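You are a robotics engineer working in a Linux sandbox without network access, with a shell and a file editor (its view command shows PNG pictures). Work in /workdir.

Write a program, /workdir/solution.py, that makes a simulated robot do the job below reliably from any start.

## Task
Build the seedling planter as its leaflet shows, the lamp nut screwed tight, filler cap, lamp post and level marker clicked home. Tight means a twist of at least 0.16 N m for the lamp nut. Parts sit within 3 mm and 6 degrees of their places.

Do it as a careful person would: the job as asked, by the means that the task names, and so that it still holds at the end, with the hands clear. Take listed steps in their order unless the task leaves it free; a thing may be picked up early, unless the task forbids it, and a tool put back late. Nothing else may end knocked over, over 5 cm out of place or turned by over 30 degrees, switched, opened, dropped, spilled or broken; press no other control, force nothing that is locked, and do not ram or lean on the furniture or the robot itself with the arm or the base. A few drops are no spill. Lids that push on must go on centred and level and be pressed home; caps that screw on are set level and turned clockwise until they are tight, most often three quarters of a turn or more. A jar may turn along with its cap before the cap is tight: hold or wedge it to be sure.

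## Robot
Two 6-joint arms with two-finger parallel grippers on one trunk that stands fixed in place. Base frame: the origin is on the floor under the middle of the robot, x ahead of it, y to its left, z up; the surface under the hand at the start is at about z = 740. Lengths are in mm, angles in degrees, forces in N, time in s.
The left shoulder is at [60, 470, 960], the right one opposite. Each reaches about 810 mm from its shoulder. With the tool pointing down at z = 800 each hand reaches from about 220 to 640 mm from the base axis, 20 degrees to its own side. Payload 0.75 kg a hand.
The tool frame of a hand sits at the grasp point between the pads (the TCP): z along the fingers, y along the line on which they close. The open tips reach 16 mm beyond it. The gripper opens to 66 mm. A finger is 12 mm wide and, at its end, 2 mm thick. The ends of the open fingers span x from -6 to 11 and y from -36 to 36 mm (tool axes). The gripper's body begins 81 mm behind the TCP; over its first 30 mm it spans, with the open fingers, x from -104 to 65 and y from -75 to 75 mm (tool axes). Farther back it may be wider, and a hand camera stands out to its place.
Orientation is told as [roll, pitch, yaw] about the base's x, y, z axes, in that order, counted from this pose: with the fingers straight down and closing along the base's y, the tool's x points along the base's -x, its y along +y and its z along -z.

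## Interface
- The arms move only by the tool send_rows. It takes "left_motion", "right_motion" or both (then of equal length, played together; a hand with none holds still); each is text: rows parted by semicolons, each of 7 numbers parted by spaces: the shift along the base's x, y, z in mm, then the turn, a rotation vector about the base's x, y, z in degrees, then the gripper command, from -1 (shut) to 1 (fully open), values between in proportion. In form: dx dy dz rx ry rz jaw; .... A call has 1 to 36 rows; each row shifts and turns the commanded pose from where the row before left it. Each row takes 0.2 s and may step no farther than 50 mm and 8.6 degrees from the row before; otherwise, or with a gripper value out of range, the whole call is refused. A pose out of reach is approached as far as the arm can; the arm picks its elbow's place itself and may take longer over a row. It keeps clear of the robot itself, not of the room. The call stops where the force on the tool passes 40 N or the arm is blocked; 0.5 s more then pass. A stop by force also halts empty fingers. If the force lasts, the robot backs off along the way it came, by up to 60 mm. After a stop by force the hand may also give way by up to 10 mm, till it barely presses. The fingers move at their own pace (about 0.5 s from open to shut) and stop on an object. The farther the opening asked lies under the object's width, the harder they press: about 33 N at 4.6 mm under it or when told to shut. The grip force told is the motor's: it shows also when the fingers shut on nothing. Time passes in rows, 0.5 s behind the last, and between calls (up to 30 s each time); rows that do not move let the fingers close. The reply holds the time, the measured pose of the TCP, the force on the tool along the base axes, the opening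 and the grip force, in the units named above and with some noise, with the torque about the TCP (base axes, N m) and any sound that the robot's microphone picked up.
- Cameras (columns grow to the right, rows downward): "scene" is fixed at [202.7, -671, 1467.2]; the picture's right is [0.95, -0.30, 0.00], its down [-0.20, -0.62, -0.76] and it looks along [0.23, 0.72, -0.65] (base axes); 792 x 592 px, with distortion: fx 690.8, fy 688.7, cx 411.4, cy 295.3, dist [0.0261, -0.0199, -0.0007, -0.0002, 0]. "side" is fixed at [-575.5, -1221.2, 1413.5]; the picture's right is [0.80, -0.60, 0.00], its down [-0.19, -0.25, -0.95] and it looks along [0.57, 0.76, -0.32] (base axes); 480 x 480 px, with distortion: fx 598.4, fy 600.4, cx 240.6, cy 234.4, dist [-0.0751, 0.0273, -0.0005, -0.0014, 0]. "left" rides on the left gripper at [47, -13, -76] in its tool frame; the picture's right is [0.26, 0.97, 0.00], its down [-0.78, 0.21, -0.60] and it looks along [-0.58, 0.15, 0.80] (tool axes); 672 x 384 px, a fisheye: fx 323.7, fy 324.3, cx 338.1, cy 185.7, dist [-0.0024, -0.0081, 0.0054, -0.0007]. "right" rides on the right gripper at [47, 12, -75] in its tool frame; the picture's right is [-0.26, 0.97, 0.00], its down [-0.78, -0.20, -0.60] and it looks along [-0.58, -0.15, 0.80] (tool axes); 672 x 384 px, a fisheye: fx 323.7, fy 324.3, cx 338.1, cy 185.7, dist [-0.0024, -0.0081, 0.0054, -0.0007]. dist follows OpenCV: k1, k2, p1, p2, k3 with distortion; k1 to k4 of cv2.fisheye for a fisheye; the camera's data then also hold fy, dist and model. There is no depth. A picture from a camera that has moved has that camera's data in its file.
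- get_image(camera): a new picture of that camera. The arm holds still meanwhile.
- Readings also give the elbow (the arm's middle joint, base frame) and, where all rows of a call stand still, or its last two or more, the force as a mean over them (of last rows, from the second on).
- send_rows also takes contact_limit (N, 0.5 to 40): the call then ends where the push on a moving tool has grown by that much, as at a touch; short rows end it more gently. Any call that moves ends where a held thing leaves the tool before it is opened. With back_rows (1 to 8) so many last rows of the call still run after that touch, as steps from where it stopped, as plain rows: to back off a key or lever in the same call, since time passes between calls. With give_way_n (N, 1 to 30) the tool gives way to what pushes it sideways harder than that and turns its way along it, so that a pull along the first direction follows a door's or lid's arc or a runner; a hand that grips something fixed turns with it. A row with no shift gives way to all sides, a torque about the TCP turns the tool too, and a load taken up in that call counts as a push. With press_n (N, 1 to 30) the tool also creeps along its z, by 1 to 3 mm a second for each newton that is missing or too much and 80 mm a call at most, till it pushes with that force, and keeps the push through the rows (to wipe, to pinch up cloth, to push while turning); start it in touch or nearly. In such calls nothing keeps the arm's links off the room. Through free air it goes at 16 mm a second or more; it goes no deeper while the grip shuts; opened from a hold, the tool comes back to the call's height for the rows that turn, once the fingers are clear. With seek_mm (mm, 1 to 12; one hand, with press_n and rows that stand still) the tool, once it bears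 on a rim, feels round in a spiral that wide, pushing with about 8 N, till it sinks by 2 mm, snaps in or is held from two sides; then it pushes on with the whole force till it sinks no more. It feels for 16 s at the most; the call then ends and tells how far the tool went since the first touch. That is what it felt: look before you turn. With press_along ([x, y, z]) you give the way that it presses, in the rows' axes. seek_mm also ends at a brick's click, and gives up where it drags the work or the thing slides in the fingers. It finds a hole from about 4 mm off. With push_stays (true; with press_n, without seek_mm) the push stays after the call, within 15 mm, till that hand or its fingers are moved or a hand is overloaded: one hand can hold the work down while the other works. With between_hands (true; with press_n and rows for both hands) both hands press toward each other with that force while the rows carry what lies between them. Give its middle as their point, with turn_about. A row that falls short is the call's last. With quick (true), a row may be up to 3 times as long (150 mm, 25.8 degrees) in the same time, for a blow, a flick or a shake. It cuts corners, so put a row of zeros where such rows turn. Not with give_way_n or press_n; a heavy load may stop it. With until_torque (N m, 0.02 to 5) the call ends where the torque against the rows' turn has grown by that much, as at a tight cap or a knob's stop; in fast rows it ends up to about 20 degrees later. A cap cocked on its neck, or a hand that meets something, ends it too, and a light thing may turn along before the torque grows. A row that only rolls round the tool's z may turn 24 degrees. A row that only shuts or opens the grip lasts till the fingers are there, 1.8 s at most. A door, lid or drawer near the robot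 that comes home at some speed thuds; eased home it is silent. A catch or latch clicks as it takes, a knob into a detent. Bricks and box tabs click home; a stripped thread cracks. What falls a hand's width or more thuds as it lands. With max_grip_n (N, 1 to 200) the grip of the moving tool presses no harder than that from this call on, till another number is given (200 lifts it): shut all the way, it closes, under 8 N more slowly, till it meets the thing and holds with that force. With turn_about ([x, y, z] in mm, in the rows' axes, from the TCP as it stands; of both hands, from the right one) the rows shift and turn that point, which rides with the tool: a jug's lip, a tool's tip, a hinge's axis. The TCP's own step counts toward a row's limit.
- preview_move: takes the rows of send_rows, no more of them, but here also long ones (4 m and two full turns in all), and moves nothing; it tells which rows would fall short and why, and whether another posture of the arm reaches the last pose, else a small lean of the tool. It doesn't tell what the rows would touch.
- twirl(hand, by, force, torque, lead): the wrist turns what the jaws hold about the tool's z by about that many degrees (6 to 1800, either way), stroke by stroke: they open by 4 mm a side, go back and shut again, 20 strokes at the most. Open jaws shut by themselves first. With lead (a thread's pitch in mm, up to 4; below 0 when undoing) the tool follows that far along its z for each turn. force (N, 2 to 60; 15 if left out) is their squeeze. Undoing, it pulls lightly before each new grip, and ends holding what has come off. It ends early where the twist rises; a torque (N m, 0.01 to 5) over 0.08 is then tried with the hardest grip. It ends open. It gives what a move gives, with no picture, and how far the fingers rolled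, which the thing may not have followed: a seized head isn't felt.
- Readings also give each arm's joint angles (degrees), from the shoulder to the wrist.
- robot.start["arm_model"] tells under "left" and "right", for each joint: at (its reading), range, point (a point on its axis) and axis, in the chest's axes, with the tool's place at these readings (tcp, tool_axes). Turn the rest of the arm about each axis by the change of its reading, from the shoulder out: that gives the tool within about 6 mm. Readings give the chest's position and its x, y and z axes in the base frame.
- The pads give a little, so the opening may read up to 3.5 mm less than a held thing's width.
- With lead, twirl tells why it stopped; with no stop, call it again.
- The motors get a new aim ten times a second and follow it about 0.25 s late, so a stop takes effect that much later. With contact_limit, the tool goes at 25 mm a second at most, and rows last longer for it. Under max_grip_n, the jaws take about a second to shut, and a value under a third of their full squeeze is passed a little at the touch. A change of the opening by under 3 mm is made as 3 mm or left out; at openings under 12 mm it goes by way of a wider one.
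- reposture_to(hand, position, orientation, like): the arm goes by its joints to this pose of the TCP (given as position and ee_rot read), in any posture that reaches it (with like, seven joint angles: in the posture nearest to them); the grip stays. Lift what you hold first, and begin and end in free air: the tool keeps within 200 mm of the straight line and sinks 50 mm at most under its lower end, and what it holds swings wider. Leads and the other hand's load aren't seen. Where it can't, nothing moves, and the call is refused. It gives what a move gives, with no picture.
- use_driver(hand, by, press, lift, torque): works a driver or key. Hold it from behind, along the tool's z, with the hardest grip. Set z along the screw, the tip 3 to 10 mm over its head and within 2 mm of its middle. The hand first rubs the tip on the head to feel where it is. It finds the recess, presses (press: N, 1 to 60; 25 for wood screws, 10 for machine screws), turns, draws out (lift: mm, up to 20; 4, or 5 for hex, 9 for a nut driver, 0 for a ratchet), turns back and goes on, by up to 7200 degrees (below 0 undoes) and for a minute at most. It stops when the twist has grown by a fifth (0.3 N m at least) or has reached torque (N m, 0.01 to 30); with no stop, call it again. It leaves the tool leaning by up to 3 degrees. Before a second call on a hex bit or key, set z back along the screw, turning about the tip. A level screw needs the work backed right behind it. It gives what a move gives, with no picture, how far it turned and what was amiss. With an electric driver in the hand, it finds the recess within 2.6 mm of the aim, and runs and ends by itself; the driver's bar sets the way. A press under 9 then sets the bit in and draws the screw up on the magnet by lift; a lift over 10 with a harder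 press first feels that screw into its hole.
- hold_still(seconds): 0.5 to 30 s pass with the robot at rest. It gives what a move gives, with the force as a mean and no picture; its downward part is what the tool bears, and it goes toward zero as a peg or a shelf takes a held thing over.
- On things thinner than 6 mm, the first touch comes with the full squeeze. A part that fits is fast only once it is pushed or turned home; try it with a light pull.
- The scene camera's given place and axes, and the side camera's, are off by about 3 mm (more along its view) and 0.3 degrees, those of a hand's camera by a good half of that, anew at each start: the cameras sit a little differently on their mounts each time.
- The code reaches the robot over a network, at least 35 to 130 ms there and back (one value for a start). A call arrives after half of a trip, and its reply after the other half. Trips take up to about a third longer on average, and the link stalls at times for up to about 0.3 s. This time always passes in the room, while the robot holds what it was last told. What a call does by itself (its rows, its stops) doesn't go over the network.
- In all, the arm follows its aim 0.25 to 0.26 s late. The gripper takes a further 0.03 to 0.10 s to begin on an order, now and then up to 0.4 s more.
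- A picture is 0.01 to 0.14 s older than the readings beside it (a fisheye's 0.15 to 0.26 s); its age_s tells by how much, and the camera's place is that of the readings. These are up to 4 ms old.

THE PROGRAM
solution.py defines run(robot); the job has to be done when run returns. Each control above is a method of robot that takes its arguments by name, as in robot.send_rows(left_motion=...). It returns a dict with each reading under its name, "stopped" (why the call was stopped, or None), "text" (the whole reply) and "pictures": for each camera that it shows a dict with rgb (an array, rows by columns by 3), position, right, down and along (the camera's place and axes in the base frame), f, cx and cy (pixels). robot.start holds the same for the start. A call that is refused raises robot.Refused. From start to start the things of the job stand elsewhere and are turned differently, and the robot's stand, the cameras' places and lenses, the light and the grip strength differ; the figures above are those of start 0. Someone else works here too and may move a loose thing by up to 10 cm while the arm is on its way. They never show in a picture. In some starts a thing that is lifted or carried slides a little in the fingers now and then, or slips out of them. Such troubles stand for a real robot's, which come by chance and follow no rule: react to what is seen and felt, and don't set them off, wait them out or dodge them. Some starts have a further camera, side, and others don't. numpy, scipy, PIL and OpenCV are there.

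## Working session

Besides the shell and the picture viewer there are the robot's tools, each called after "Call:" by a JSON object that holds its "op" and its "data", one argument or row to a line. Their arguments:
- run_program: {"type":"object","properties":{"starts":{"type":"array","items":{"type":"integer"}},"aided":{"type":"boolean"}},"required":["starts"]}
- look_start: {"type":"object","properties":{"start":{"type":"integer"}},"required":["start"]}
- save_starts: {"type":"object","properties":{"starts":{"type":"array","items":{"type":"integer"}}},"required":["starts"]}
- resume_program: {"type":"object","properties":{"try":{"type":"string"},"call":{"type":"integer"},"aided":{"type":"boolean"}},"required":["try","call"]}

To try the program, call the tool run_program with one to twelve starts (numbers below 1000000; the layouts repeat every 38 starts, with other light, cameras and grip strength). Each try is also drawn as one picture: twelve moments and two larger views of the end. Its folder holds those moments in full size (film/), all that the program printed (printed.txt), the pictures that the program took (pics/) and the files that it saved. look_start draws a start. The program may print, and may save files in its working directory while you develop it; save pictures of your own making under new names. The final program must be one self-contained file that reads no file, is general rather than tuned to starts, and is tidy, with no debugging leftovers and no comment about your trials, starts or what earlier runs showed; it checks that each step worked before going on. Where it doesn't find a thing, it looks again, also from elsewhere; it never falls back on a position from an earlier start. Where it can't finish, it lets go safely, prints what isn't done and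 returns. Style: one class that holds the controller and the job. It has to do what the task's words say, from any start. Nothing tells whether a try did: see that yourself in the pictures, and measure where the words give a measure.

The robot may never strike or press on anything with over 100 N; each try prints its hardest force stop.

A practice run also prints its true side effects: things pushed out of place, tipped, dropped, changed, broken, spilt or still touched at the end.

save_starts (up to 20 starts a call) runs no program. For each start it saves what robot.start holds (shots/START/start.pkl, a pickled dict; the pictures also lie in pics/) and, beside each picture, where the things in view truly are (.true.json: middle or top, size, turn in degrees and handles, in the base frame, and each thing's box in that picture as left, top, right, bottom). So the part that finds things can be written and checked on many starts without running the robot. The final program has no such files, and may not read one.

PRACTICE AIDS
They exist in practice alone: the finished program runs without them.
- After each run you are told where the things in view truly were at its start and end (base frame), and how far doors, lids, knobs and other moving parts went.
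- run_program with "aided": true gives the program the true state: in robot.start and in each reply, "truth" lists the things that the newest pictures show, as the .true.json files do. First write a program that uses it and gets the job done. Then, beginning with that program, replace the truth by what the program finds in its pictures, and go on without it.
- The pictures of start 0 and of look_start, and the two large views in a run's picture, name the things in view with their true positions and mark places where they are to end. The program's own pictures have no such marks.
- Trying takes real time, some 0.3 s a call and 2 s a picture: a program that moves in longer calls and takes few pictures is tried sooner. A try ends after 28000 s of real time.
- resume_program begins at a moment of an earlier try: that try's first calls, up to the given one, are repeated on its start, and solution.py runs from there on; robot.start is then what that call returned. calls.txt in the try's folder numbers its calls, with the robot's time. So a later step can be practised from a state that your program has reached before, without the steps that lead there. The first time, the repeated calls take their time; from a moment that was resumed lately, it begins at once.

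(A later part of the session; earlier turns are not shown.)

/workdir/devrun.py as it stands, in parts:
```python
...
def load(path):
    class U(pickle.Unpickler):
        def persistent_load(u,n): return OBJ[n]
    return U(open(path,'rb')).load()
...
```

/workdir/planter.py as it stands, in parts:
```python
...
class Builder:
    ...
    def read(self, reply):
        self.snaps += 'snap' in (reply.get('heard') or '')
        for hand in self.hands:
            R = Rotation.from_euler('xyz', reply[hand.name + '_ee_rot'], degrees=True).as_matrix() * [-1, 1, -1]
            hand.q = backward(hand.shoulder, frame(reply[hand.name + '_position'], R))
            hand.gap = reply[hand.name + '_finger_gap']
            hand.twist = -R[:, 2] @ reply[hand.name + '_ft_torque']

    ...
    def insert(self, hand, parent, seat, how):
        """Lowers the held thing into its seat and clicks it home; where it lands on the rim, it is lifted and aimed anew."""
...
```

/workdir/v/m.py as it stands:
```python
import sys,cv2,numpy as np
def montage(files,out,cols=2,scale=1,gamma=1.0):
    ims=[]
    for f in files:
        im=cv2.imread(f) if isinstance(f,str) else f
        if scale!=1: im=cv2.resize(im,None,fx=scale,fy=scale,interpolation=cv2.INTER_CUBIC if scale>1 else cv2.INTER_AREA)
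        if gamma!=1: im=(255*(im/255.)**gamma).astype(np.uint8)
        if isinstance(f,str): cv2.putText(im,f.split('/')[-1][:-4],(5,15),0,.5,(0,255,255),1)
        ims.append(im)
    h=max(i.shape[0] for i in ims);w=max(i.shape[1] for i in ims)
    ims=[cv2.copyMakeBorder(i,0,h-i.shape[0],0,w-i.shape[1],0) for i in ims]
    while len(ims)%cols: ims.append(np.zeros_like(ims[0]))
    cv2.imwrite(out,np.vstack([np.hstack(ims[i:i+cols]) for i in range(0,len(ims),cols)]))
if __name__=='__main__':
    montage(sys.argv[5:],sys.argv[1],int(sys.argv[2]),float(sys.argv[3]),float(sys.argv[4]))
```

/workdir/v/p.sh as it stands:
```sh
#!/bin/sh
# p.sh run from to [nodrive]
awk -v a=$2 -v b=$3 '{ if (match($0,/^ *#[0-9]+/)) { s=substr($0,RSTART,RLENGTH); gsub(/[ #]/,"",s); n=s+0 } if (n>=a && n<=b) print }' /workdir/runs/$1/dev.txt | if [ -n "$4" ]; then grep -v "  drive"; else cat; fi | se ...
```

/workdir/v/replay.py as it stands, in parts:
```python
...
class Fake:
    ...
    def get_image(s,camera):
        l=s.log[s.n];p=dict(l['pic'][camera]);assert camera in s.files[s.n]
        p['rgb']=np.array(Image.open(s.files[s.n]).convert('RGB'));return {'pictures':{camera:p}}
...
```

```bash
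cd /workdir; W=200 v/p.sh 046_start128 505 545; echo; W=200 v/p.sh 046_start132 550 600
```

```text
#505 drive r 12 mv [-0.1 9.3 -13.6 0.5 12.8 -0.1] err [-0.07 0.02 -0.42 0.14 0.12 -0.21] tcp [0.8 0.7 2.] C F[-14.9, -18.3, -7.2] gap 27.3
#506 look r head[] d=[0.1 -0.1 -0.2 0. -0. 0.] post[0.94/0.86/52] d=[-0. 0.1 0.3 -0.1 0. 0.]
#506 miss head [-0. -0.6 12.3 0.2 -0.4 0.1]
#507 drive r 4 mv [0. -0.2 3.5 -0.1 -3.2 0.1] err [-0.05 0.38 -1.49 0.18 1.14 -0.24] tcp [0.8 1.2 4.2] C F[15.1, 20.3, 2.3] gap 27.3
#507 miss head [-0.2 -0.6 0.3 0.2 -0.5 0.2]
#508 grip 37 gap 37.3 F 0.1
#509 drive r 5 mv [0. 0.7 -9.9 0. 9.1 -0.] err [-0.12 0.65 -1.25 0.04 0.72 0.01] tcp [1.6 0.4 0.4] C F[-15.3, -19.4, -7.4] gap 37.3
#510 look r head[1.00/0.92/89] d=[0.1 0.1 -0.6 2.5 -0.1 -0.2] post[0.97/0.00/29] d=[0.2 0.1 -0.2 0.1 -0.1 0.]
#510 miss head [0.1 0.2 -0.4 2.5 -0. -0.2]
#510 CHECKPOINT fit_in nut t=917 real 1829
#510 PICK nut (324.5,-226.1,740.2 y0.0 l0.0) right cost 0.0 tilt 0 [43. 25. 30. -1. 33. 131.]
#511 drive r 31 mv [-8.3 -23.3 77.6 0. -54.9 174.9] err [-0.24 0.25 -0.13 0.2 0.23 -0.04] tcp [0.3 -1.1 -1.1] 
#512 look r nut[0.78/0.62/58] d=[0. 0.7 -0. -0. -0. 0.]
#513 drive r 4 mv [0.3 4. 0.6 -0.1 -5.1 0.1] err [-0.28 0.09 -0.05 -0.05 0.13 -0.07] tcp [1. -1.6 -0.4] 
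#514 drive r 4 mv [0.3 2.9 0.2 0. -3.3 0.1] err [-0.22 -0.13 0.19 0.29 -0.23 -0.24] tcp [0.4 -0.7 0.3] 
#515 drive r 1 mv [0.2 0.6 -0.2 -0.3 -0.3 0.2] err [-0.07 0.1 -0.18 -0.1 -0.04 -0.07] tcp [1.3 0.3 -0.] 
#516 drive r 1 mv [0.1 -0.1 0.2 0.1 0. 0.1] err [-0.03 -0.24 0.05 0.29 0.02 -0.24] tcp [0. 0.5 1.4] 
#517 grip 0 gap 28.8 F 33.2
#518 drive r 3 mv [0. -3.5 -0.2 -0. 3.6 0.] err [0.04 0.17 -0.2 0.21 -0.04 -0.16] tcp [0.3 1.3 -0.4] C F[-1.3, -1.4, -8.5] gap 28.8
#519 look r nut[0.97/0.73/36] d=[-0.2 -0.6 -0.5 1.1 0.3 -0.]
#520 drive r 15 mv [8.6 17.9 -76.9 -1.5 59.9 5.4] err [0.05 -0.22 -0.08 0.1 0.03 0.01] tcp [-0.7 0.5 2.4] 
#521 look r nut[] d=[0. -0.1 -0. -0. -0. -0.] !post[] d=[-0. -0.4 -0. 0. -0. 0.] head[0.94/0.83/72] d=[-0.1 -0.5 -0. -0. -0.1 0.]
#522 drive r 3 mv [-0. -0.1 3.2 -0.1 -2.8 0.] err [-0.07 0.13 0.1 -0.05 -0.23 -0.05] tcp [1. -0.1 -1.8] 
#523 drive r 1 mv [0.1 -0.1 -0.1 0. 0.2 0.] err [-0.09 0.04 -0.86 0.09 0.54 -0.09] tcp [0.9 0.2 4.1] 
#524 drive r 1 mv [0.1 -0. 0.9 -0.1 -0.5 0.1] err [-0.09 0.06 -0.16 0.09 -0.05 -0.06] tcp [0.8 0.2 0.2] 
#525 drive r 4 mv [0.1 0.1 2.4 -0.1 -1.8 0.1] err [-0.08 0.27 -0.7 0.08 0.51 -0.03] tcp [0.7 0.1 1.1] C F[3.5, 1.7, 8.1] gap 28.8
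#526 look r nut[] d=[-0.1 -0. 0.1 -0. -0. 0.] !post[] d=[-0.1 -0.2 -0. -0. -0. -0.] head[0.86/0.68/54] d=[-0.1 -0.2 -0. 0. 0. -0.]
#526 miss nut [-0. -0.5 -0.3 -0.4 0.4 -0.]
#527 drive r 4 mv [0.1 -0.2 1.1 -0.1 -0.9 0.] err [-0.04 0.17 -1.01 -0.02 0.83 -0.02] tcp [0.6 0. 3.6] C F[15.5, 19.3, 8.2] gap 28.7
#527 miss nut [0.1 -0.4 -0.3 -0.4 0.3 -0.]
#528 grip 38 gap 37.7 F 0.0
#529 drive r 5 mv [0.1 2.6 -13.4 0.1 10.7 -0.1] err [-0.03 -0.19 0.44 0.02 -0.19 -0.31] tcp [-0.1 -0.5 -0.4] C F[-16.7, -21.4, -9.9] gap 37.7
#530 look r nut[1.00/0.94/49] d=[-0.2 -0.4 0.2 1.3 -0.1 0.] !post[] d=[0.1 0.1 -0. 0. -0. 0.] head[0.89/0.79/57] d=[0.1 0. -0. -0. 0. 0.]
#530 miss nut [-0.2 -0.4 0.2 1.2 -0.1 -0.]
#530 CHECKPOINT tighten t=951 real 1904
#531 drive r 3 mv [-0.3 -2.4 8.3 0.7 -6.6 0.] err [-0.09 0.74 -0.52 -0.1 0.45 -0.1] tcp [1.1 -0.5 -4.2] 
#533 roll to -148 at -147.9 twist -0.04 gap 45.6 z 993.3 
#533 miss nut [-0.2 -0.4 182.8 1.2 -0.1 -0.]
#534 look r nut[0.96/0.94/55] d=[-0.5 -0.2 -0.1 0. -0.2 0.1] head[0.89/0.63/53] d=[-0.2 -0.2 -0.1 -0. -0. 0.1]
#535 drive r 3 mv [0. -1.5 7.1 0.1 -6.2 0.] err [0. 0.7 -0.55 -0.07 0.46 0.07] tcp [0.3 0.1 -3.7] 
#536 drive r 1 mv [-0. -0.7 0.6 0.1 -0.5 -0.1] err [0. 0.64 -0.34 -0.03 0.18 -0.03] tcp [0.4 0.4 -4.2] 
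#537 drive r 1 mv [-0. -0.6 0.3 0. -0.2 0.] err [0.01 0.35 0.34 -0.01 0.01 -0.11] tcp [-0.8 -0.8 -5.1] 
#538 drive r 1 mv [-0. -0.4 -0.3 0. -0. 0.1] err [0.05 0.25 -0.55 -0.02 0.41 -0.09] tcp [-0.1 0.6 0.5] 
#539 grip 0 gap 28.5 F 33.0
 #541 send_rows STOP stopped in row 13 (right hand): the force on the tool passed its limit at 41 N (the readings are from after the stop); the commanded pose is now the measured one ['heard: pop, thu
#541 roll to 140 at 64.0 twist -0.02 gap 28.5 z 987.1 stopped in row 13 (right hand): the force on the tool passed its limit at 41 N (the readings are from after the stop); the commanded pose is now t
 #542 send_rows ['heard: thud, thud, thud, thud']
#542 roll to 72 at 71.4 twist 0.04 gap 28.5 z 986.5 
 #543 send_rows ['heard: thud, thud, thud, thud']
#543 roll to 140 at 139.5 twist 0.04 gap 28.5 z 982.8 
#544 roll to 147 at 146.9 twist 0.05 gap 28.5 z 981.8 
 #545 send_rows ['heard: thud']
#545 grip 46 gap 45.5 F 0.1

#550 drive r 4 mv [-0.1 0.5 2.5 0.1 -2.6 -0.3] err [0.05 -0.49 0.24 0.14 -0.53 -0.05] tcp [-0. 1.4 3.6] C F[3.6, 5.2, 5.8] gap 27.3
#550 miss head [0.3 -0.7 -0.5 -0.2 0.1 0.]
#551 grip 37 gap 37.3 F 0.0
#552 drive r 5 mv [-0.4 -1.6 -5.9 -0.8 8.1 0.6] err [0.08 -0.18 0.37 0.04 -0.63 0.22] tcp [-0.1 1.2 -0.1] C F[-0.2, 0.4, -6.7] gap 37.3
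#553 look r head[0.97/0.95/80] d=[-0.1 -0.2 0.2 2.2 0.1 0.2] post[0.62/-0.01/55] d=[-0.2 0.2 0. 0.1 0. 0.]
#553 miss head [0.1 -0.2 0.2 2.1 0.1 0.2]
#553 CHECKPOINT fit_in nut t=946 real 1898
#553 PICK nut (261.6,-160.1,739.3 y0.2 l0.1) right cost 0.3 tilt 0 [58. 27. 26. -0. 37. -140.]
#554 drive r 23 mv [9.2 -12. 56.9 -6.5 -37.6 -94.3] err [0.22 0.6 -0.47 0.14 0.25 0.05] tcp [-1. 1.7 -2.2] 
#555 look r nut[0.67/0.30/58] d=[-0.4 0.8 -0. -0. -0. -0.]
#556 drive r 4 mv [0. 3.4 1. -0.2 -4.8 0.2] err [0.03 0.34 0.06 0.16 0.13 -0.17] tcp [-1.5 -1.3 -2.4] 
#557 drive r 4 mv [-0. 2.5 0.1 -0.2 -3.1 0.2] err [-0.14 0.06 -0.12 -0.21 0.79 0.16] tcp [0.1 -2.4 0.] 
#558 drive r 1 mv [0.1 0.4 0.1 0.2 -1.2 -0.2] err [-0.04 0.18 -0.05 0.27 0.48 -0.32] tcp [-1.3 -1.5 -1.] 
#559 drive r 1 mv [0. -0.2 0.1 -0.3 -0.5 0.3] err [0.08 -0.35 0.14 -0.1 0.09 0.09] tcp [-0.4 0. 1.8] 
#560 grip 0 gap 27.4 F 33.7
#561 drive r 3 mv [0. -3.3 -0.2 0. 3.5 -0.] err [0.2 0.1 -0.24 -0.39 -0.17 0.49] tcp [0.7 2. 0.2] C F[-0.4, -0.7, -9.4] gap 27.4
#562 look r nut[0.90/0.39/31] d=[-0.8 0.3 0.5 0.4 -0.4 -0.1]
#563 drive r 14 mv [-7.1 18.9 -78.6 0.8 60.7 -8.7] err [0.11 0.09 0.02 0.08 -0.02 0.1] tcp [-1. 0.9 -1.] 
#564 look r nut[0.83/0.33/29] d=[0. -0. 0.4 0.3 -0.5 -0.] post[0.71/0.00/38] d=[-0. -0.5 -0.3 -0.1 0. 0.1] head[0.90/0.56/65] d=[-0. 0.1 -0.1 0.2 0. 0.1]
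#565 drive r 3 mv [-0.2 -0.2 2.8 0.2 -2.2 -0.2] err [-0.1 0.24 -0.63 -0.02 -0.11 0.05] tcp [2.2 1.1 1.] 
#566 drive r 1 mv [0.1 -0.2 0.6 0. 0.1 -0.1] err [-0.06 0.05 -0.74 -0.03 0.55 -0.11] tcp [0.6 -0.3 3.4] 
#567 drive r 1 mv [0.1 -0. 0.7 0. -0.6 0.1] err [-0.02 0.15 -0.41 0.08 0.29 -0.06] tcp [0.1 0.2 0.7] 
#568 drive r 4 mv [0. -0.2 3. -0.1 -2.4 0.] err [0.11 -0.15 0.03 -0.05 0.22 -0.05] tcp [-1.2 -0.2 1.3] C F[0.5, -0.1, -2.8] gap 27.3
#569 look r nut[] d=[0. 0.3 0. 0. 0. -0.] post[0.62/-0.16/45] d=[0. 0.2 0. -0. 0. 0.] head[0.91/0.57/62] d=[0.1 0.3 0. 0. 0. 0.]
#569 miss nut [-1.4 -0.1 -0.3 -0.5 0.4 0.1]
#570 drive r 4 mv [-0.1 -0.1 0.9 0. -0.9 0.] err [0.11 -0.26 -0.24 -0.04 0.38 0.16] tcp [-1.1 0. 3.7] C F[16.9, 21.5, 9.7] gap 27.3
#570 miss nut [-1.4 -0.3 -0.3 -0.3 0.2 -0.1]
#571 grip 38 gap 38.3 F 0.0
#572 drive r 5 mv [-0. 4.3 -16.8 -0. 12.4 0.1] err [-0.05 -0.08 -0.29 0.04 0.16 0.12] tcp [0.2 -0.3 2.2] C F[-16.8, -20.4, -8.5] gap 38.3
#573 look r nut[1.00/0.95/50] d=[0.2 -0.2 0.4 0.1 -0.7 0.2] post[0.71/0.00/35] d=[-0.1 -0.3 0. -0. -0. 0.2] head[0.89/0.61/59] d=[-0.1 -0.3 -0.1 -0. -0. 0.1]
#573 miss nut [0.3 0.1 0.4 0.1 -0.7 -0.]
#573 CHECKPOINT tighten t=976 real 1967
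#574 drive r 3 mv [0. -4.1 11.5 -0.1 -8.6 0.] err [0.13 0.85 -0.41 -0.22 0.63 0.26] tcp [-0.8 -0.2 -5.9] 
#576 roll to -148 at -147.7 twist -0.03 gap 46.3 z 991.7 
#576 miss nut [0.3 0.1 183. 0.1 -0.7 -0.]
#577 look r nut[1.00/0.91/55] d=[0. 0. 0.5 -0. -0.1 -0.] head[0.89/0.57/56] d=[0.1 0.1 -0. 0. 0. -0.1]
#578 drive r 3 mv [-0.1 -2.1 8. 0.3 -6.8 0.] err [-0.06 0.89 -0.87 -0.05 0.41 0.04] tcp [1.5 0.6 -3.9] 
#579 drive r 1 mv [0.1 -0.9 0.9 0.1 -0.4 -0.] err [0.02 0.82 -0.49 0.02 0.41 -0.08] tcp [-0. 0.3 -5.2] 
#580 drive r 1 mv [-0. -0.8 0.5 -0. -0.4 0.1] err [0.04 0.66 -0.2 0.16 0.31 -0.05] tcp [-0.9 0.3 -5.2] 
#581 drive r 1 mv [-0. -0.7 0.2 -0.2 -0.3 0.] err [-0. 0.6 -0.1 0.08 0.31 0.3] tcp [-0.6 -0.4 -5.2] 
#582 grip 0 gap 26.9 F 32.0
#584 roll to 140 at 139.8 twist 0.03 gap 26.9 z 971.5 
#585 roll to 148 at 147.5 twist 0.04 gap 26.9 z 970.0 
#586 grip 46 gap 46.0 F 0.1
#587 roll to -148 at -147.8 twist -0.04 gap 46.0 z 967.0 
#587 miss nut [-0. -0.1 183.4 -0. -0.1 0.]
#588 look r nut[1.00/0.58/56] d=[-0.2 -0.4 -0.1 0.1 -0.1 0.1] head[0.89/0.54/60] d=[-0. -0.1 0.1 0. 0. 0.1]
#589 drive r 1 mv [-0. -0.4 0.1 -0. -0.5 0.] err [-0.03 0.29 -0.03 0.01 0.23 -0.04] tcp [-0.2 -0.7 -2.6] 
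#590 drive r 1 mv [0. -0.3 0. -0. -0.2 0.] err [-0.06 0.17 0.02 0.13 0.11 -0.05] tcp [-0.2 -0.4 -1.7] 
#591 grip 0 gap 28.8 F 33.0
#593 roll to 140 at 139.8 twist 0.03 gap 28.8 z 973.2 
#594 roll to 148 at 147.6 twist 0.03 gap 28.8 z 976.5 
 #595 send_rows ['heard: thud']
#595 grip 46 gap 45.8 F 0.0
#596 roll to -148 at -147.6 twist -0.02 gap 45.8 z 974.0 
#596 miss nut [-0.1 -0.2 183.3 0.1 -0. 0.]
#597 look r !nut[0.11/-0.04/56] d=[-0.1 0.1 0. -0. -0. -0.] head[0.93/0.56/58] d=[-0.1 0.1 0. 0. -0. -0.]
Trouble: the nut is not seen on the post.
#598 drive r 3 mv [-0. 1.1 -6.1 0.1 5.2 0.] err [0.01 -0.13 -0.72 0.16 0.06 0.01] tcp [0.4 1.6 4.9] 
#600 roll to -148 at -147.5 twist 0.00 gap 45.8 z 1005.4 
#600 miss nut [0. -0. 183.3 0. 0. 0.]
```

```bash
cd /workdir; cat > v/t55.py <<'EOF'
import sys,re,glob
# per run: list of strokes (nut height, gap, z at grip/after roll)
for d in sorted(glob.glob('runs/04[0356]_start*')):
    try: L=open(d+'/dev.txt').read().split('\n')
    except: continue
    i=[k for k,l in enumerate(L) if 'CHECKPOINT tighten' in l]
    if not i: continue
    out=[];cur=None
    for l in L[i[0]:]:
        m=re.search(r'miss nut \[(.*)\]',l)
        if m:
            v=list(map(float,m.group(1).split()))
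            cur='h%.1f'%v[2];out.append(cur);ez=None
        m=re.search(r'tcp \[(.*?)\]',l)
        if m: ez=float(m.group(1).split()[2])
        m=re.search(r'grip 0 gap (\S+)',l)
        if m and out: out[-1]+=' g%s e%s'%(m.group(1),ez)
        m=re.search(r'roll to (\S+) at (\S+) twist (\S+) gap (\S+) z (\S+)',l)
        if m and out and float(m.group(4))<40 and ' z' not in out[-1]: out[-1]+=' z%.0f'%(float(m.group(5))-900)
    print(d[5:],' | '.join(out[:5]),len(out))
EOF
python v/t55.py; ls runs/046_start128 runs/046_start128/film
```

```text
040_start100 h182.8 g29.0 e-0.3 z70 | h183.3 g28.6 e1.1 z70 | h183.1 g28.9 e-4.2 z66 | h182.5 g28.5 e2.5 z70 | h181.9 g28.1 e-0.5 z67 9
040_start102 h182.7 g29.0 e-1.8 z72 | h182.8 g28.6 eNone z70 | h183.0 g29.0 e2.2 z71 | h182.7 g27.7 e-0.5 z67 | h182.1 g28.6 e-0.4 z67 10
040_start91 h182.9 g28.9 e-0.3 z70 | h182.9 g26.8 e-3.0 z66 | h182.8 g28.9 e0.9 z70 | h182.3 g27.3 e-0.3 z67 | h181.5 g28.6 e-0.6 z66 9
040_start93 h182.7 g27.3 e0.0 z69 | h183.2 g28.9 eNone z69 | h182.5 g28.5 eNone z70 | h181.9 g28.5 eNone z68 | h181.1 g28.5 eNone z68 9
040_start94 h182.9 g27.4 e-0.2 z69 | h183.3 g29.0 e0.3 z69 | h182.7 g28.7 eNone z71 | h182.2 g29.0 e-0.5 z67 | h181.3 g28.7 eNone z68 9
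040_start95 h182.7 g27.2 e-0.6 z68 | h182.6 g28.9 e0.3 z68 | h181.6 g27.5 eNone z67 | h181.0 g28.6 e-1.0 z66 | h180.6 g28.9 e1.4 z68 9
040_start96 h182.7 g27.8 e0.3 z70 | h183.1 g28.9 eNone z71 | h182.8 g27.5 e0.7 z68 | h182.1 g28.9 e0.8 z68 | h181.4 g27.3 e0.2 z66 9
040_start97 h182.8 g29.0 e-0.2 z68 | h182.7 g27.5 eNone z68 | h182.0 g28.6 e-0.6 z67 | h181.3 g27.8 e-0.0 z67 | h180.8 g28.2 e0.0 z66 9
040_start98 h182.8 g28.8 e0.3 z70 | h183.3 g27.3 eNone z68 | h182.8 g28.8 eNone z70 | h182.1 g27.9 e-1.0 z67 | h181.7 g28.5 eNone z69 9
040_start99 h182.9 g29.0 e1.3 z71 | h182.8 g27.3 e0.2 z70 | h182.4 g29.0 eNone z69 | h182.0 g27.3 eNone z66 | h180.9 g28.8 e1.2 z68 9
043_start103 h182.8 g28.6 e0.1 z69 | h183.2 g28.8 eNone z69 | h182.7 g28.6 e0.7 z68 | h181.9 g28.6 e-0.4 z67 | h181.2 g28.6 e1.1 z67 9
043_start104 h182.6 g27.6 e-0.9 z68 | h183.3 g28.6 e-0.2 z70 | h182.9 g28.1 eNone z68 | h182.1 g27.8 e-1.4 z67 | h181.7 g28.9 eNone z67 9
043_start105 h182.7 g28.8 e-2.2 z70 | h182.5 g27.2 eNone z68 | h183.6 g28.8 eNone z68 | h182.3 g27.2 eNone z66 | h181.2 g28.8 eNone z67 10
043_start107 h182.9 g27.7 e0.5 z70 | h183.6 g28.3 e0.1 z69 | h182.8 g27.3 eNone z67 | h182.1 g28.8 eNone z67 | h181.4 g27.3 eNone z66 9
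043_start108 h182.6 g29.1 e-0.3 z69 | h183.0 g27.5 e0.4 z68 | h182.5 g29.1 eNone z69 | h181.8 g27.5 e-0.4 z66 | h181.5 g29.1 e0.3 z67 9
043_start109 h183.0 g28.6 e-0.9 z69 | h183.1 g27.7 e-0.4 z69 | h182.6 g28.7 e1.0 z69 | h181.8 g28.4 eNone z69 | h181.1 g28.6 eNone z66 9
043_start110 h182.8 g28.9 e0.3 z70 | h183.3 g27.4 e-0.3 z69 | h182.8 g28.9 e1.6 z70 | h182.0 g28.5 e2.1 z69 | h181.4 g28.1 e-0.4 z66 9
043_start111 h182.6 g28.1 e-0.3 z70 | h183.4 g27.6 eNone z70 | h183.1 g28.9 eNone z71 | h182.5 g28.3 eNone z71 | h181.9 g29.1 e1.3 z69 9
043_start112 h182.7 g28.9 e-1.0 z70 | h183.2 g28.5 e1.4 z71 | h183.4 g28.9 eNone z70 | h183.1 g27.7 e-1.0 z67 | h182.4 g28.1 e-0.7 z67 10
043_start113 h182.8 g27.4 e-0.5 z78 | h182.9 g28.9 e-1.3 z68 | h182.7 g27.4 e-1.0 z68 | h182.0 g28.9 e0.7 z69 | h181.5 g27.8 e-0.7 z66 10
043_start114 h182.7 g27.4 e-0.7 z68 | h182.3 g28.6 e0.1 z68 | h181.7 g27.9 e1.2 z68 | h181.1 g28.1 e-0.3 z66 | h180.5 g28.4 eNone z66 9
045_start115 h182.9 g28.8 e2.1 z73 | h183.2 g27.9 e0.2 z68 | h182.2 g28.5 e-0.4 z66 | h181.9 g28.5 e0.5 z68 | h181.4 g27.6 eNone z66 9
045_start117 h182.8 g27.8 e-0.1 z68 | h183.3 g28.8 eNone z69 | h182.6 g28.5 eNone z70 | h182.0 g29.0 eNone z69 | h181.2 g27.2 e0.1 z66 9
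045_start119 h182.7 g27.3 e0.0 z71 | h182.3 g28.9 e1.2 z70 | h182.6 g27.0 e-0.6 z68 | h182.2 g28.9 eNone z68 | h181.4 g27.5 e-0.3 z66 10
045_start126 h182.8 g28.8 e1.1 z70 | h182.8 g27.6 e0.3 z68 | h182.2 g28.6 eNone z68 | h181.7 g28.6 eNone z68 | h180.7 g28.6 eNone z68 9
046_start127 h182.7 g27.7 e-0.6 z71 | h182.9 g29.0 e1.8 z71 | h182.8 g27.4 e-0.3 z68 | h182.3 g29.0 e-0.3 z68 | h181.7 g27.1 eNone z66 10
046_start128 h182.8 g28.5 e0.5 z87 | h182.8 | h182.8 | h182.8 | h182.8 7
046_start129 h182.7 g28.8 e0.2 z69 | h183.2 g27.3 eNone z69 | h182.8 g28.8 eNone z69 | h182.2 g28.5 e1.8 z69 | h181.5 g28.8 e-1.0 z66 9
046_start130 h182.6 g28.8 e1.9 z70 | h182.9 g27.4 e0.6 z68 | h182.5 g28.8 e0.7 z68 | h181.8 g27.6 e0.6 z67 | h181.2 g28.3 e0.2 z66 9
046_start131 h182.7 g27.5 e-0.4 z69 | h183.4 g28.6 e-0.4 z68 | h182.6 g28.6 eNone z69 | h182.0 g28.6 e1.1 z68 | h181.3 g28.2 e0.6 z66 9
046_start132 h183.0 g26.9 e-5.2 z72 | h183.4 g28.8 e-1.7 z73 | h183.3 | h183.3 | h183.3 8
046_start133 h182.8 g27.3 e-0.4 z74 | h182.6 g28.8 e1.1 z73 | h182.5 g27.3 e-0.7 z68 | h182.5 g28.8 eNone z68 | h182.0 g27.9 eNone z68 11
046_start134 h182.8 g27.8 e0.3 z70 | h183.1 g29.0 eNone z69 | h182.5 g28.6 eNone z69 | h182.0 g29.0 e-1.5 z66 | h181.3 g27.2 eNone z65 9
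046_start135 h182.8 g27.5 e1.3 z73 | h182.8 g28.2 e0.3 z70 | h183.0 g28.3 e-0.8 z69 | h182.7 g27.9 eNone z68 | h182.0 g28.8 e0.4 z67 10
046_start136 h182.8 g28.8 e0.4 z70 | h183.4 g27.6 e0.7 z68 | h182.5 g28.3 e-1.3 z67 | h181.9 g28.5 eNone z68 | h181.4 g27.6 e-0.1 z66 9
046_start137 h182.8 g29.0 e1.0 z74 | h182.9 g27.4 e0.3 z70 | h183.2 g28.9 eNone z69 | h182.9 g28.4 e0.6 z70 | h182.2 g28.7 e1.4 z69 10
046_start138 h182.8 g28.9 e0.1 z70 | h183.2 g27.6 eNone z69 | h182.4 g28.9 eNone z69 | h182.1 g27.9 e0.1 z66 | h181.1 g28.1 eNone z66 9
runs/046_start128:
calls.txt
ck_000.pkl
ck_026.pkl
ck_028.pkl
ck_129.pkl
ck_151.pkl
ck_169.pkl
ck_185.pkl
ck_209.pkl
ck_231.pkl
ck_252.pkl
ck_270.pkl
ck_288.pkl
ck_308.pkl
ck_329.pkl
ck_348.pkl
ck_367.pkl
ck_388.pkl
ck_410.pkl
ck_429.pkl
ck_447.pkl
ck_467.pkl
ck_491.pkl
ck_510.pkl
ck_530.pkl
ck_569.pkl
dev.txt
film
film.png
log.pkl
ov
pics
printed.txt
solution.py

runs/046_start128/film:
00_0s.png
01_45s.png
02_82s.png
03_112s.png
04_165s.png
05_241s.png
06_342s.png
07_472s.png
08_650s.png
09_763s.png
10_895s.png
11_1004s.png
```

```bash
cd /workdir; cat > v/t56.py <<'EOF'
import sys,pickle,numpy as np
run,a,b=sys.argv[1],int(sys.argv[2]),int(sys.argv[3])
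for e in pickle.load(open('runs/%s/log.pkl'%run,'rb')):
    if a<=e['n']<=b and e['name']!='get_image':
        r=e['r'];k=[k for k in e['kw'] if k.endswith('_motion')][0];h=k[:-7]
        rows=np.array([list(map(float,x.split())) for x in e['kw'][k].split(';')])
        print(e['n'],'t%.1f'%r['time_s'],len(rows),'sum',rows[:,:6].sum(0).round(1),'pos',r[h+'_position'],'rot',r[h+'_ee_rot'],'F',r[h+'_contact_force'],'T',r[h+'_ft_torque'],r[h+'_finger_gap'],r[h+'_joint angles'],r.get('heard'))
EOF
python v/t56.py 046_start128 531 546; echo; python v/t56.py 046_start132 574 596
```

```text
531 t952.9 5 sum [ 1.7 -4.3 -6.8  2.  -0.7 -0. ] pos [398.5, -50.9, 988.7] rot [1.5, -0.5, -84.4] F [15.1, 18.4, 3.8] T [-0.34, 0.1, -0.03] 45.6 [51.6, 40.1, 0.0, 42.8, -1.4, 96.4, 135.8] None
532 t953.7 1 sum [  0.4   1.8 -10.1  -1.    0.7   0.1] pos [398.7, -50.7, 987.3] rot [1.5, -0.4, -84.4] F [-1.7, -2.0, -3.7] T [0.15, -0.24, -0.01] 45.6 [51.6, 40.1, 0.0, 43.1, -1.3, 96.1, 135.8] None
533 t957.5 16 sum [  0.    0.    0.  -11.9  -4.7 283.6] pos [398.9, -51.2, 991.2] rot [0.8, 1.4, -160.7] F [-4.3, -5.4, -3.2] T [0.21, -0.19, -0.03] 45.6 [51.6, 40.0, 0.0, 42.4, -1.5, 96.8, -147.9] None
535 t959.5 5 sum [ -2.    0.4 -13.8   1.1  -0.7   0.2] pos [398.3, -51.2, 964.1] rot [0.8, 1.3, -160.6] F [17.8, 22.2, 3.7] T [-0.21, 0.06, -0.05] 45.6 [51.6, 39.3, 0.0, 49.0, -1.4, 91.0, -147.9] None
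536 t960.7 3 sum [-0.1 -0.   0.6  0.1 -0.   0.1] pos [398.4, -50.9, 963.6] rot [0.7, 1.4, -160.5] F [10.1, 12.5, -1.2] T [0.15, -0.25, -0.03] 45.6 [51.6, 39.2, 0.0, 49.2, -1.4, 90.7, -148.0] None
537 t961.9 3 sum [-0.1 -0.3  0.5  0.   0.  -0.3] pos [397.2, -52.1, 962.7] rot [0.8, 1.2, -160.4] F [3.2, 4.0, -5.4] T [0.19, -0.26, 0.01] 45.6 [51.6, 39.0, 0.0, 49.6, -1.3, 90.8, -148.0] None
538 t963.1 3 sum [ 1.2  1.5  7.5  0.9 -0.7 -0. ] pos [397.9, -50.7, 968.3] rot [0.5, 1.7, -160.4] F [0.8, -1.3, -8.0] T [0.14, -0.25, -0.01] 45.6 [51.6, 38.8, 0.0, 48.9, -1.3, 91.0, -148.0] None
539 t964.6 3 sum [0. 0. 0. 0. 0. 0.] pos [398.1, -50.7, 970.1] rot [0.4, 1.8, -160.5] F [-1.3, -1.4, -1.1] T [0.31, -0.12, 0.03] 28.5 [51.6, 38.8, 0.0, 48.7, -1.3, 91.2, -148.0] None
540 t965.4 1 sum [  1.4  -1.  -10.2  -1.2   0.9  -0. ] pos [398.2, -50.8, 970.4] rot [0.4, 1.8, -160.5] F [7.8, 9.9, 2.2] T [-0.11, 0.23, -0.02] 28.5 [51.6, 38.8, 0.0, 48.7, -1.3, 91.2, -148.0] None
541 t968.5 16 sum [   0.     0.     0.    14.9    9.2 -287.4] pos [378.8, -36.7, 984.8] rot [3.7, 2.3, -11.4] F [-0.7, -0.8, -1.6] T [0.16, -0.29, -0.04] 28.5 [52.3, 37.7, 0.0, 48.0, 3.7, 92.0, 63.9] pop, thud, thud, thud, thud
542 t969.6 2 sum [ 0.   0.   0.  -0.1  0.8 -7.9] pos [377.3, -36.1, 984.1] rot [3.4, 3.2, -18.8] F [-0.8, -1.3, 0.1] T [0.08, -0.2, 0.02] 28.5 [52.3, 37.7, 0.0, 48.1, 4.2, 92.1, 71.3] thud, thud, thud, thud
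543 t971.2 5 sum [  0.    0.    0.   -0.5   6.8 -67.7] pos [376.9, -35.1, 980.4] rot [-1.9, 4.6, -87.1] F [10.8, 12.8, 4.1] T [-0.18, 0.24, 0.07] 28.5 [52.3, 37.7, 0.0, 48.8, 4.4, 91.2, 139.5] thud, thud, thud, thud
544 t972.2 2 sum [ 0.   0.   0.  -0.1  0.7 -7.5] pos [376.8, -35.0, 979.4] rot [-2.5, 4.3, -94.5] F [9.8, 12.4, 4.4] T [-0.18, 0.17, 0.07] 28.5 [52.3, 37.7, 0.0, 49.0, 4.4, 91.0, 146.8] None
545 t973.7 3 sum [0. 0. 0. 0. 0. 0.] pos [376.7, -35.2, 977.1] rot [-2.5, 4.2, -94.8] F [10.7, 12.7, 3.7] T [-0.09, 0.1, 0.01] 45.5 [52.3, 37.6, 0.0, 49.5, 4.4, 90.6, 147.1] thud
546 t977.5 16 sum [  0.    0.    0.    2.3 -29.3 294. ] pos [376.4, -34.7, 971.5] rot [-4.3, -0.1, -159.3] F [15.7, 20.2, 4.5] T [-0.27, 0.09, 0.0] 45.5 [52.6, 37.6, 0.0, 50.6, 3.7, 89.6, -148.1] None

574 t978.1 5 sum [-2.6  0.6 -4.4  2.  -1.8  0.1] pos [399.8, -49.9, 988.9] rot [0.7, -0.8, -161.7] F [20.2, 24.5, 6.6] T [-0.19, 0.2, 0.01] 46.3 [51.1, 43.0, 0.0, 37.4, -0.2, 100.6, -147.3] None
575 t978.9 1 sum [  1.8   0.8 -11.   -1.1   0.8  -0.1] pos [399.9, -50.0, 988.4] rot [0.7, -0.8, -161.7] F [-9.2, -10.1, -7.2] T [0.23, -0.2, -0.01] 46.3 [51.1, 43.0, 0.0, 37.6, -0.2, 100.4, -147.3] None
576 t979.8 2 sum [ 0.   0.   0.  -0.  -0.   0.7] pos [400.0, -50.1, 991.9] rot [0.7, -0.7, -161.3] F [-11.3, -13.6, -8.2] T [0.25, -0.21, -0.03] 46.3 [51.1, 43.0, 0.0, 36.9, -0.2, 101.0, -147.7] None
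578 t981.6 5 sum [  1.1  -0.9 -11.9   1.5  -0.8  -0.5] pos [402.0, -49.3, 966.5] rot [0.2, -0.4, -161.5] F [17.4, 22.0, 4.9] T [-0.28, 0.11, -0.06] 46.3 [50.9, 41.8, 0.0, 44.0, 0.0, 94.6, -147.7] None
579 t982.8 3 sum [-3.2  1.3 -0.8 -0.2  0.2  0.5] pos [400.5, -49.6, 965.2] rot [0.3, -0.7, -161.3] F [17.2, 20.0, 3.1] T [-0.07, 0.09, -0.05] 46.3 [51.0, 41.7, 0.0, 44.3, 0.1, 94.6, -147.8] None
580 t984.0 3 sum [-0.1  0.   0.3  0.  -0.  -0.3] pos [399.6, -49.6, 965.2] rot [0.2, -0.8, -161.3] F [16.2, 20.9, 3.0] T [0.02, 0.05, 0.03] 46.3 [51.0, 41.7, 0.0, 44.4, 0.3, 94.7, -147.8] None
581 t985.1 3 sum [ 3.  -2.1  1.4  0.  -0.3 -0.3] pos [399.9, -50.3, 965.2] rot [0.3, -0.8, -161.7] F [5.7, 8.6, -2.5] T [0.11, 0.02, 0.06] 46.3 [51.0, 41.6, 0.0, 44.5, 0.1, 94.7, -147.4] None
582 t986.5 3 sum [0. 0. 0. 0. 0. 0.] pos [400.1, -50.2, 965.9] rot [0.4, -0.7, -161.7] F [9.8, 14.2, -0.2] T [-0.03, 0.15, 0.0] 26.9 [51.0, 41.6, 0.0, 44.5, 0.0, 94.7, -147.4] None
583 t987.3 1 sum [ -0.5   2.2 -10.3  -0.9   0.8   0. ] pos [400.6, -49.4, 969.2] rot [0.2, -0.4, -161.7] F [-9.8, -12.7, -7.3] T [0.27, -0.12, 0.06] 26.9 [51.0, 41.6, 0.0, 43.9, 0.0, 95.0, -147.4] None
584 t991.0 16 sum [   0.     0.     0.     4.2    5.4 -287.3] pos [400.7, -49.6, 971.8] rot [-0.1, -0.4, -88.8] F [-11.1, -14.2, -7.1] T [0.28, -0.18, 0.03] 26.9 [51.0, 41.5, 0.0, 43.4, -0.1, 95.4, 139.8] None
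585 t992.0 2 sum [ 0.   0.   0.   0.1  0.1 -7.8] pos [401.2, -49.4, 970.3] rot [0.0, -0.3, -96.5] F [11.6, 14.4, 6.5] T [-0.2, 0.21, 0.04] 26.9 [51.0, 41.5, 0.0, 43.7, -0.1, 95.0, 147.5] None
586 t993.8 3 sum [0. 0. 0. 0. 0. 0.] pos [401.1, -49.4, 967.9] rot [0.0, -0.3, -96.5] F [9.5, 12.9, 5.0] T [-0.26, 0.11, -0.05] 46.0 [51.0, 41.5, 0.0, 44.2, -0.1, 94.5, 147.5] None
587 t997.6 16 sum [  0.    0.    0.   -4.3  -5.6 295.7] pos [399.6, -50.6, 967.3] rot [0.4, -0.8, -161.2] F [-8.8, -10.4, -6.6] T [0.22, -0.2, -0.04] 46.0 [51.0, 41.5, 0.0, 44.4, 0.0, 94.9, -147.8] None
589 t998.9 3 sum [-0.5 -0.4 12.8  1.2 -0.9 -0.1] pos [400.4, -50.1, 968.0] rot [0.2, -0.5, -161.2] F [0.8, 2.2, -5.1] T [0.03, -0.17, -0.04] 46.0 [50.9, 41.4, 0.0, 44.3, 0.1, 94.8, -147.9] None
590 t1000.1 3 sum [-0.9  1.   2.4  0.3 -0.2 -0. ] pos [400.4, -49.8, 968.9] rot [0.0, -0.4, -161.2] F [3.3, 3.9, -4.6] T [-0.01, -0.11, 0.03] 46.0 [50.9, 41.4, 0.0, 44.2, 0.2, 94.7, -147.9] None
591 t1001.5 3 sum [0. 0. 0. 0. 0. 0.] pos [400.5, -49.8, 969.7] rot [0.1, -0.3, -161.2] F [2.2, 0.9, -0.2] T [0.2, -0.07, 0.04] 28.8 [51.0, 41.3, 0.0, 44.2, 0.0, 94.7, -147.9] None
592 t1002.2 1 sum [ 2.   0.1 -9.2 -0.8  0.6  0. ] pos [400.5, -49.2, 969.9] rot [0.0, -0.2, -161.2] F [-7.3, -8.0, -0.6] T [0.2, -0.26, -0.04] 28.8 [51.0, 41.3, 0.0, 44.2, 0.1, 94.7, -147.9] None
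593 t1006.4 16 sum [   0.     0.     0.     6.7    8.8 -287.7] pos [400.8, -48.9, 973.8] rot [0.0, 0.1, -88.8] F [9.6, 12.0, 6.1] T [-0.22, 0.28, 0.03] 28.8 [51.0, 41.3, 0.0, 43.5, 0.1, 95.1, 139.8] None
594 t1007.5 2 sum [ 0.   0.   0.   0.2  0.2 -7.8] pos [402.0, -48.1, 977.1] rot [0.2, 0.4, -96.6] F [7.2, 9.6, 4.6] T [-0.21, 0.14, 0.03] 28.8 [51.0, 41.3, 0.0, 42.9, 0.1, 95.3, 147.5] None
595 t1009.3 3 sum [0. 0. 0. 0. 0. 0.] pos [402.4, -47.6, 976.6] rot [0.3, 0.6, -96.6] F [8.3, 9.8, 6.3] T [-0.25, 0.17, 0.02] 45.8 [51.0, 41.3, 0.0, 43.0, 0.1, 95.1, 147.6] thud
596 t1013.0 16 sum [  0.    0.    0.   -6.9  -9.  295.6] pos [401.5, -49.1, 974.6] rot [-0.1, 0.2, -161.5] F [-8.7, -11.5, -6.6] T [0.2, -0.23, -0.02] 45.8 [51.0, 41.2, 0.0, 43.4, -0.1, 95.1, -147.5] None
```

```bash
cd /workdir; ls runs/046_start128/ov | tail -22; ls runs/046_start128/pics | tail; python v/m.py v/a.png 2 1 1 runs/046_start128/ov/530.jpg runs/046_start128/ov/534.jpg runs/046_start128/ov/547.jpg runs/046_start132/ov/588.jpg; cat runs/046_start128/printed.txt | tail -20; tail -5 runs/046_start128/calls.txt
```

```text
519.jpg
519.pkl
521.jpg
521.pkl
526.jpg
526.pkl
530.jpg
530.pkl
534.jpg
534.pkl
547.jpg
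547.pkl
551.jpg
551.pkl
555.jpg
555.pkl
559.jpg
559.pkl
563.jpg
563.pkl
567.jpg
567.pkl
604_right.json
604_right.png
608_right.json
608_right.png
612_right.json
612_right.png
617_right.json
617_right.png
621_right.json
621_right.png
Trouble: the nut is not seen on the post.
Trouble: the nut is not seen on the post.
Trouble: the nut is not seen on the post.
Trouble: the nut is not seen on the post.
Trouble: the nut is not seen on the post.
Trouble: the nut is not seen on the post.
Not done: tighten the nut.

565 994.4 s send_rows
566 995.4 s send_rows
567 995.5 s get_image
568 1003.0 s send_rows
569 1004.3 s send_rows
```

View /workdir/v/a.png

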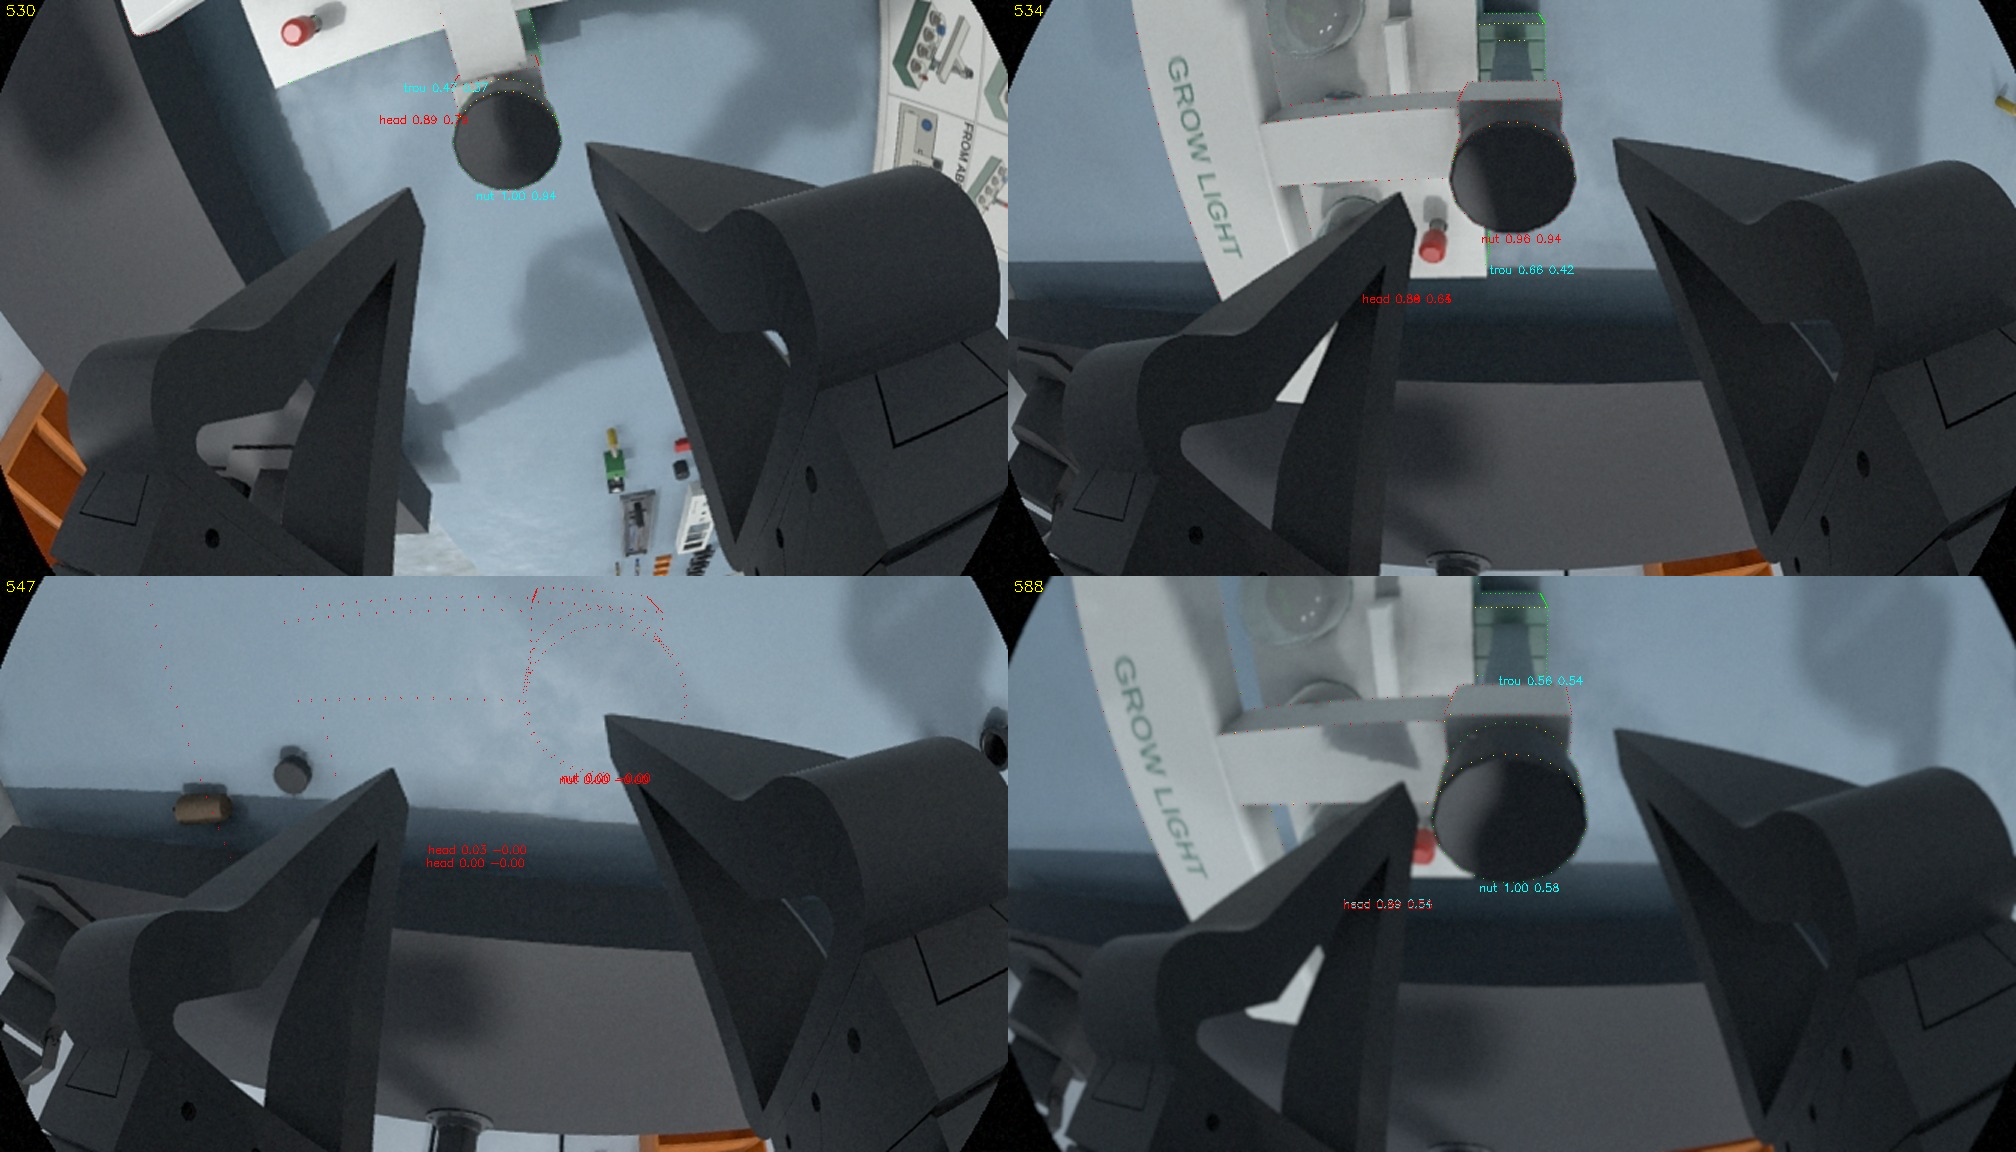

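```bash
cd /workdir; cat > solution.py <<'EOF'
import sys,pickle,json;sys.path.insert(0,'/workdir')
import numpy as np,cv2
def run(robot):
    log={e['n']:e for e in pickle.load(open('/workdir/runs/046_start128/log.pkl','rb'))}
    kw=dict(log[541]['kw']);rows=kw.pop('right_motion').split(';');print(kw)
    def show(tag,r): print(tag,'t',r['time_s'],r['right_position'],r['right_ee_rot'],r['right_contact_force'],r['right_ft_torque'],r['right_finger_gap'],r['right_joint angles'][-1],r.get('heard'),(r['stopped'] or '')[:70])
    show('start',robot.start)
    k=10
    show('rows',robot.send_rows(right_motion=';'.join(rows[:k]),**kw))
    robot.get_image(camera='right')
    for i in range(k,len(rows)):
        r=robot.send_rows(right_motion=rows[i],**kw);show('row %d'%i,r)
        robot.get_image(camera='right')
        if r['stopped']: break
EOF
```

```text
(no output)
```

Call:
{"op": "resume_program", "data": {
  "try": "046_start128",
  "call": 540,
  "aided": true
}}

```text
start 128: the program ran to its end; ended at 974 s after 14 calls; force stops 0; side effects: pl knob is still touched; picture: runs/047_start128/film.png
truly, at the start (base frame, mm): planter trough middle [555.0, 32.0, 771.0], turned -88.0 degrees; water pump middle [365.0, 58.0, 765.0], turned -68.0 degrees; level float middle [408.0, 124.0, 782.0], turned -67.0 degrees; planter deck middle [500.0, 262.0, 757.0], turned -2.0 degrees; net pot middle [359.0, 378.0, 760.0], turned -85.0 degrees; seedling plug middle [327.0, 463.0, 770.0], turned -52.0 degrees; grow dome middle [434.0, -342.0, 760.0], turned -112.0 degrees; net pot middle [515.0, 403.0, 760.0], turned -81.0 degrees; seedling plug middle [433.0, 462.0, 770.0], turned -30.0 degrees; grow dome middle [510.0, -372.0, 760.0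], turned -78.0 degrees; net pot middle [596.0, 384.0, 760.0], turned -68.0 degrees; seedling plug middle [703.0, 341.0, 770.0], turned -12.0 degrees; grow dome middle [587.0, -411.0, 760.0], turned -82.0 degrees; net pot middle [757.0, 275.0, 760.0], turned -65.0 degrees; seedling plug middle [649.0, 488.0, 770.0], turned 52.0 degrees; grow dome middle [740.0, -383.0, 760.0], turned -92.0 degrees
truly, at the end (base frame, mm): planter trough middle [397.0, 3.0, 771.0], turned -178.0 degrees; water pump middle [442.0, -5.0, 771.0], turned -178.0 degrees; level float middle [292.0, -13.0, 788.0], turned -62.0 degrees; planter deck middle [395.0, 21.0, 813.0], turned -178.0 degrees; net pot middle [290.0, 38.0, 794.0], turned -80.0 degrees; seedling plug middle [290.0, 39.0, 806.0], turned -47.0 degrees; grow dome middle [290.0, 39.0, 826.0], turned -103.0 degrees; net pot middle [358.0, 41.0, 794.0], turned -72.0 degrees; seedling plug middle [358.0, 40.0, 806.0], turned -28.0 degrees; grow dome middle [358.0, 40.0, 826.0], turned -75.0 degrees; net pot middle [430.0, 45.0, 794.0], turned -64.0 degrees; seedling plug middle [498.0, 46.0, 806.0], turned 5.0 degrees; grow dome middle [431.0, 45.0, 826.0], turned -80.0 degrees; net pot middle [498.0, 45.0, 794.0], turned -138.0 degrees; seedling plug middle [430.0, 45.0, 806.0], turned 57.0 degrees; grow dome middle [499.0, 46.0, 826.0], turned -85.0 degrees
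{'until_torque': 0.08}
start t 965.4 [398.4, -50.9, 970.5] [0.4, 1.8, -160.5] [7.5, 9.7, 1.9] [-0.1, 0.22, -0.01] 28.5 -148.0 None 
rows t 968.0 [398.8, -50.4, 975.5] [0.3, -2.0, 8.2] [8.6, 9.3, 6.2] [-0.14, 0.23, 0.01] 28.5 43.2 None 
row 10 t 969.0 [399.0, -50.7, 975.2] [0.9, -1.9, -11.1] [13.1, 16.6, 10.4] [-0.28, 0.19, 0.01] 28.5 62.4 None 
row 11 t 970.0 [398.4, -50.1, 974.7] [1.5, -1.3, -30.2] [8.7, 11.8, 6.1] [-0.28, 0.11, 0.01] 28.5 81.6 None 
row 12 t 970.9 [398.1, -49.7, 974.3] [1.9, -0.7, -49.4] [8.3, 11.4, 5.8] [-0.13, 0.22, 0.0] 28.5 100.8 None 
row 13 t 971.9 [398.2, -49.8, 974.2] [2.0, 0.0, -68.6] [3.5, 5.3, 2.6] [-0.11, 0.14, -0.02] 28.5 120.1 None 
row 14 t 972.9 [398.5, -49.7, 974.2] [2.0, 0.7, -87.9] [6.9, 9.6, 3.9] [-0.22, 0.18, 0.01] 28.5 139.3 None 
row 15 t 973.8 [398.3, -49.5, 974.3] [2.0, 0.7, -88.1] [7.7, 8.5, 3.6] [-0.23, 0.19, 0.03] 28.5 139.6 None
```

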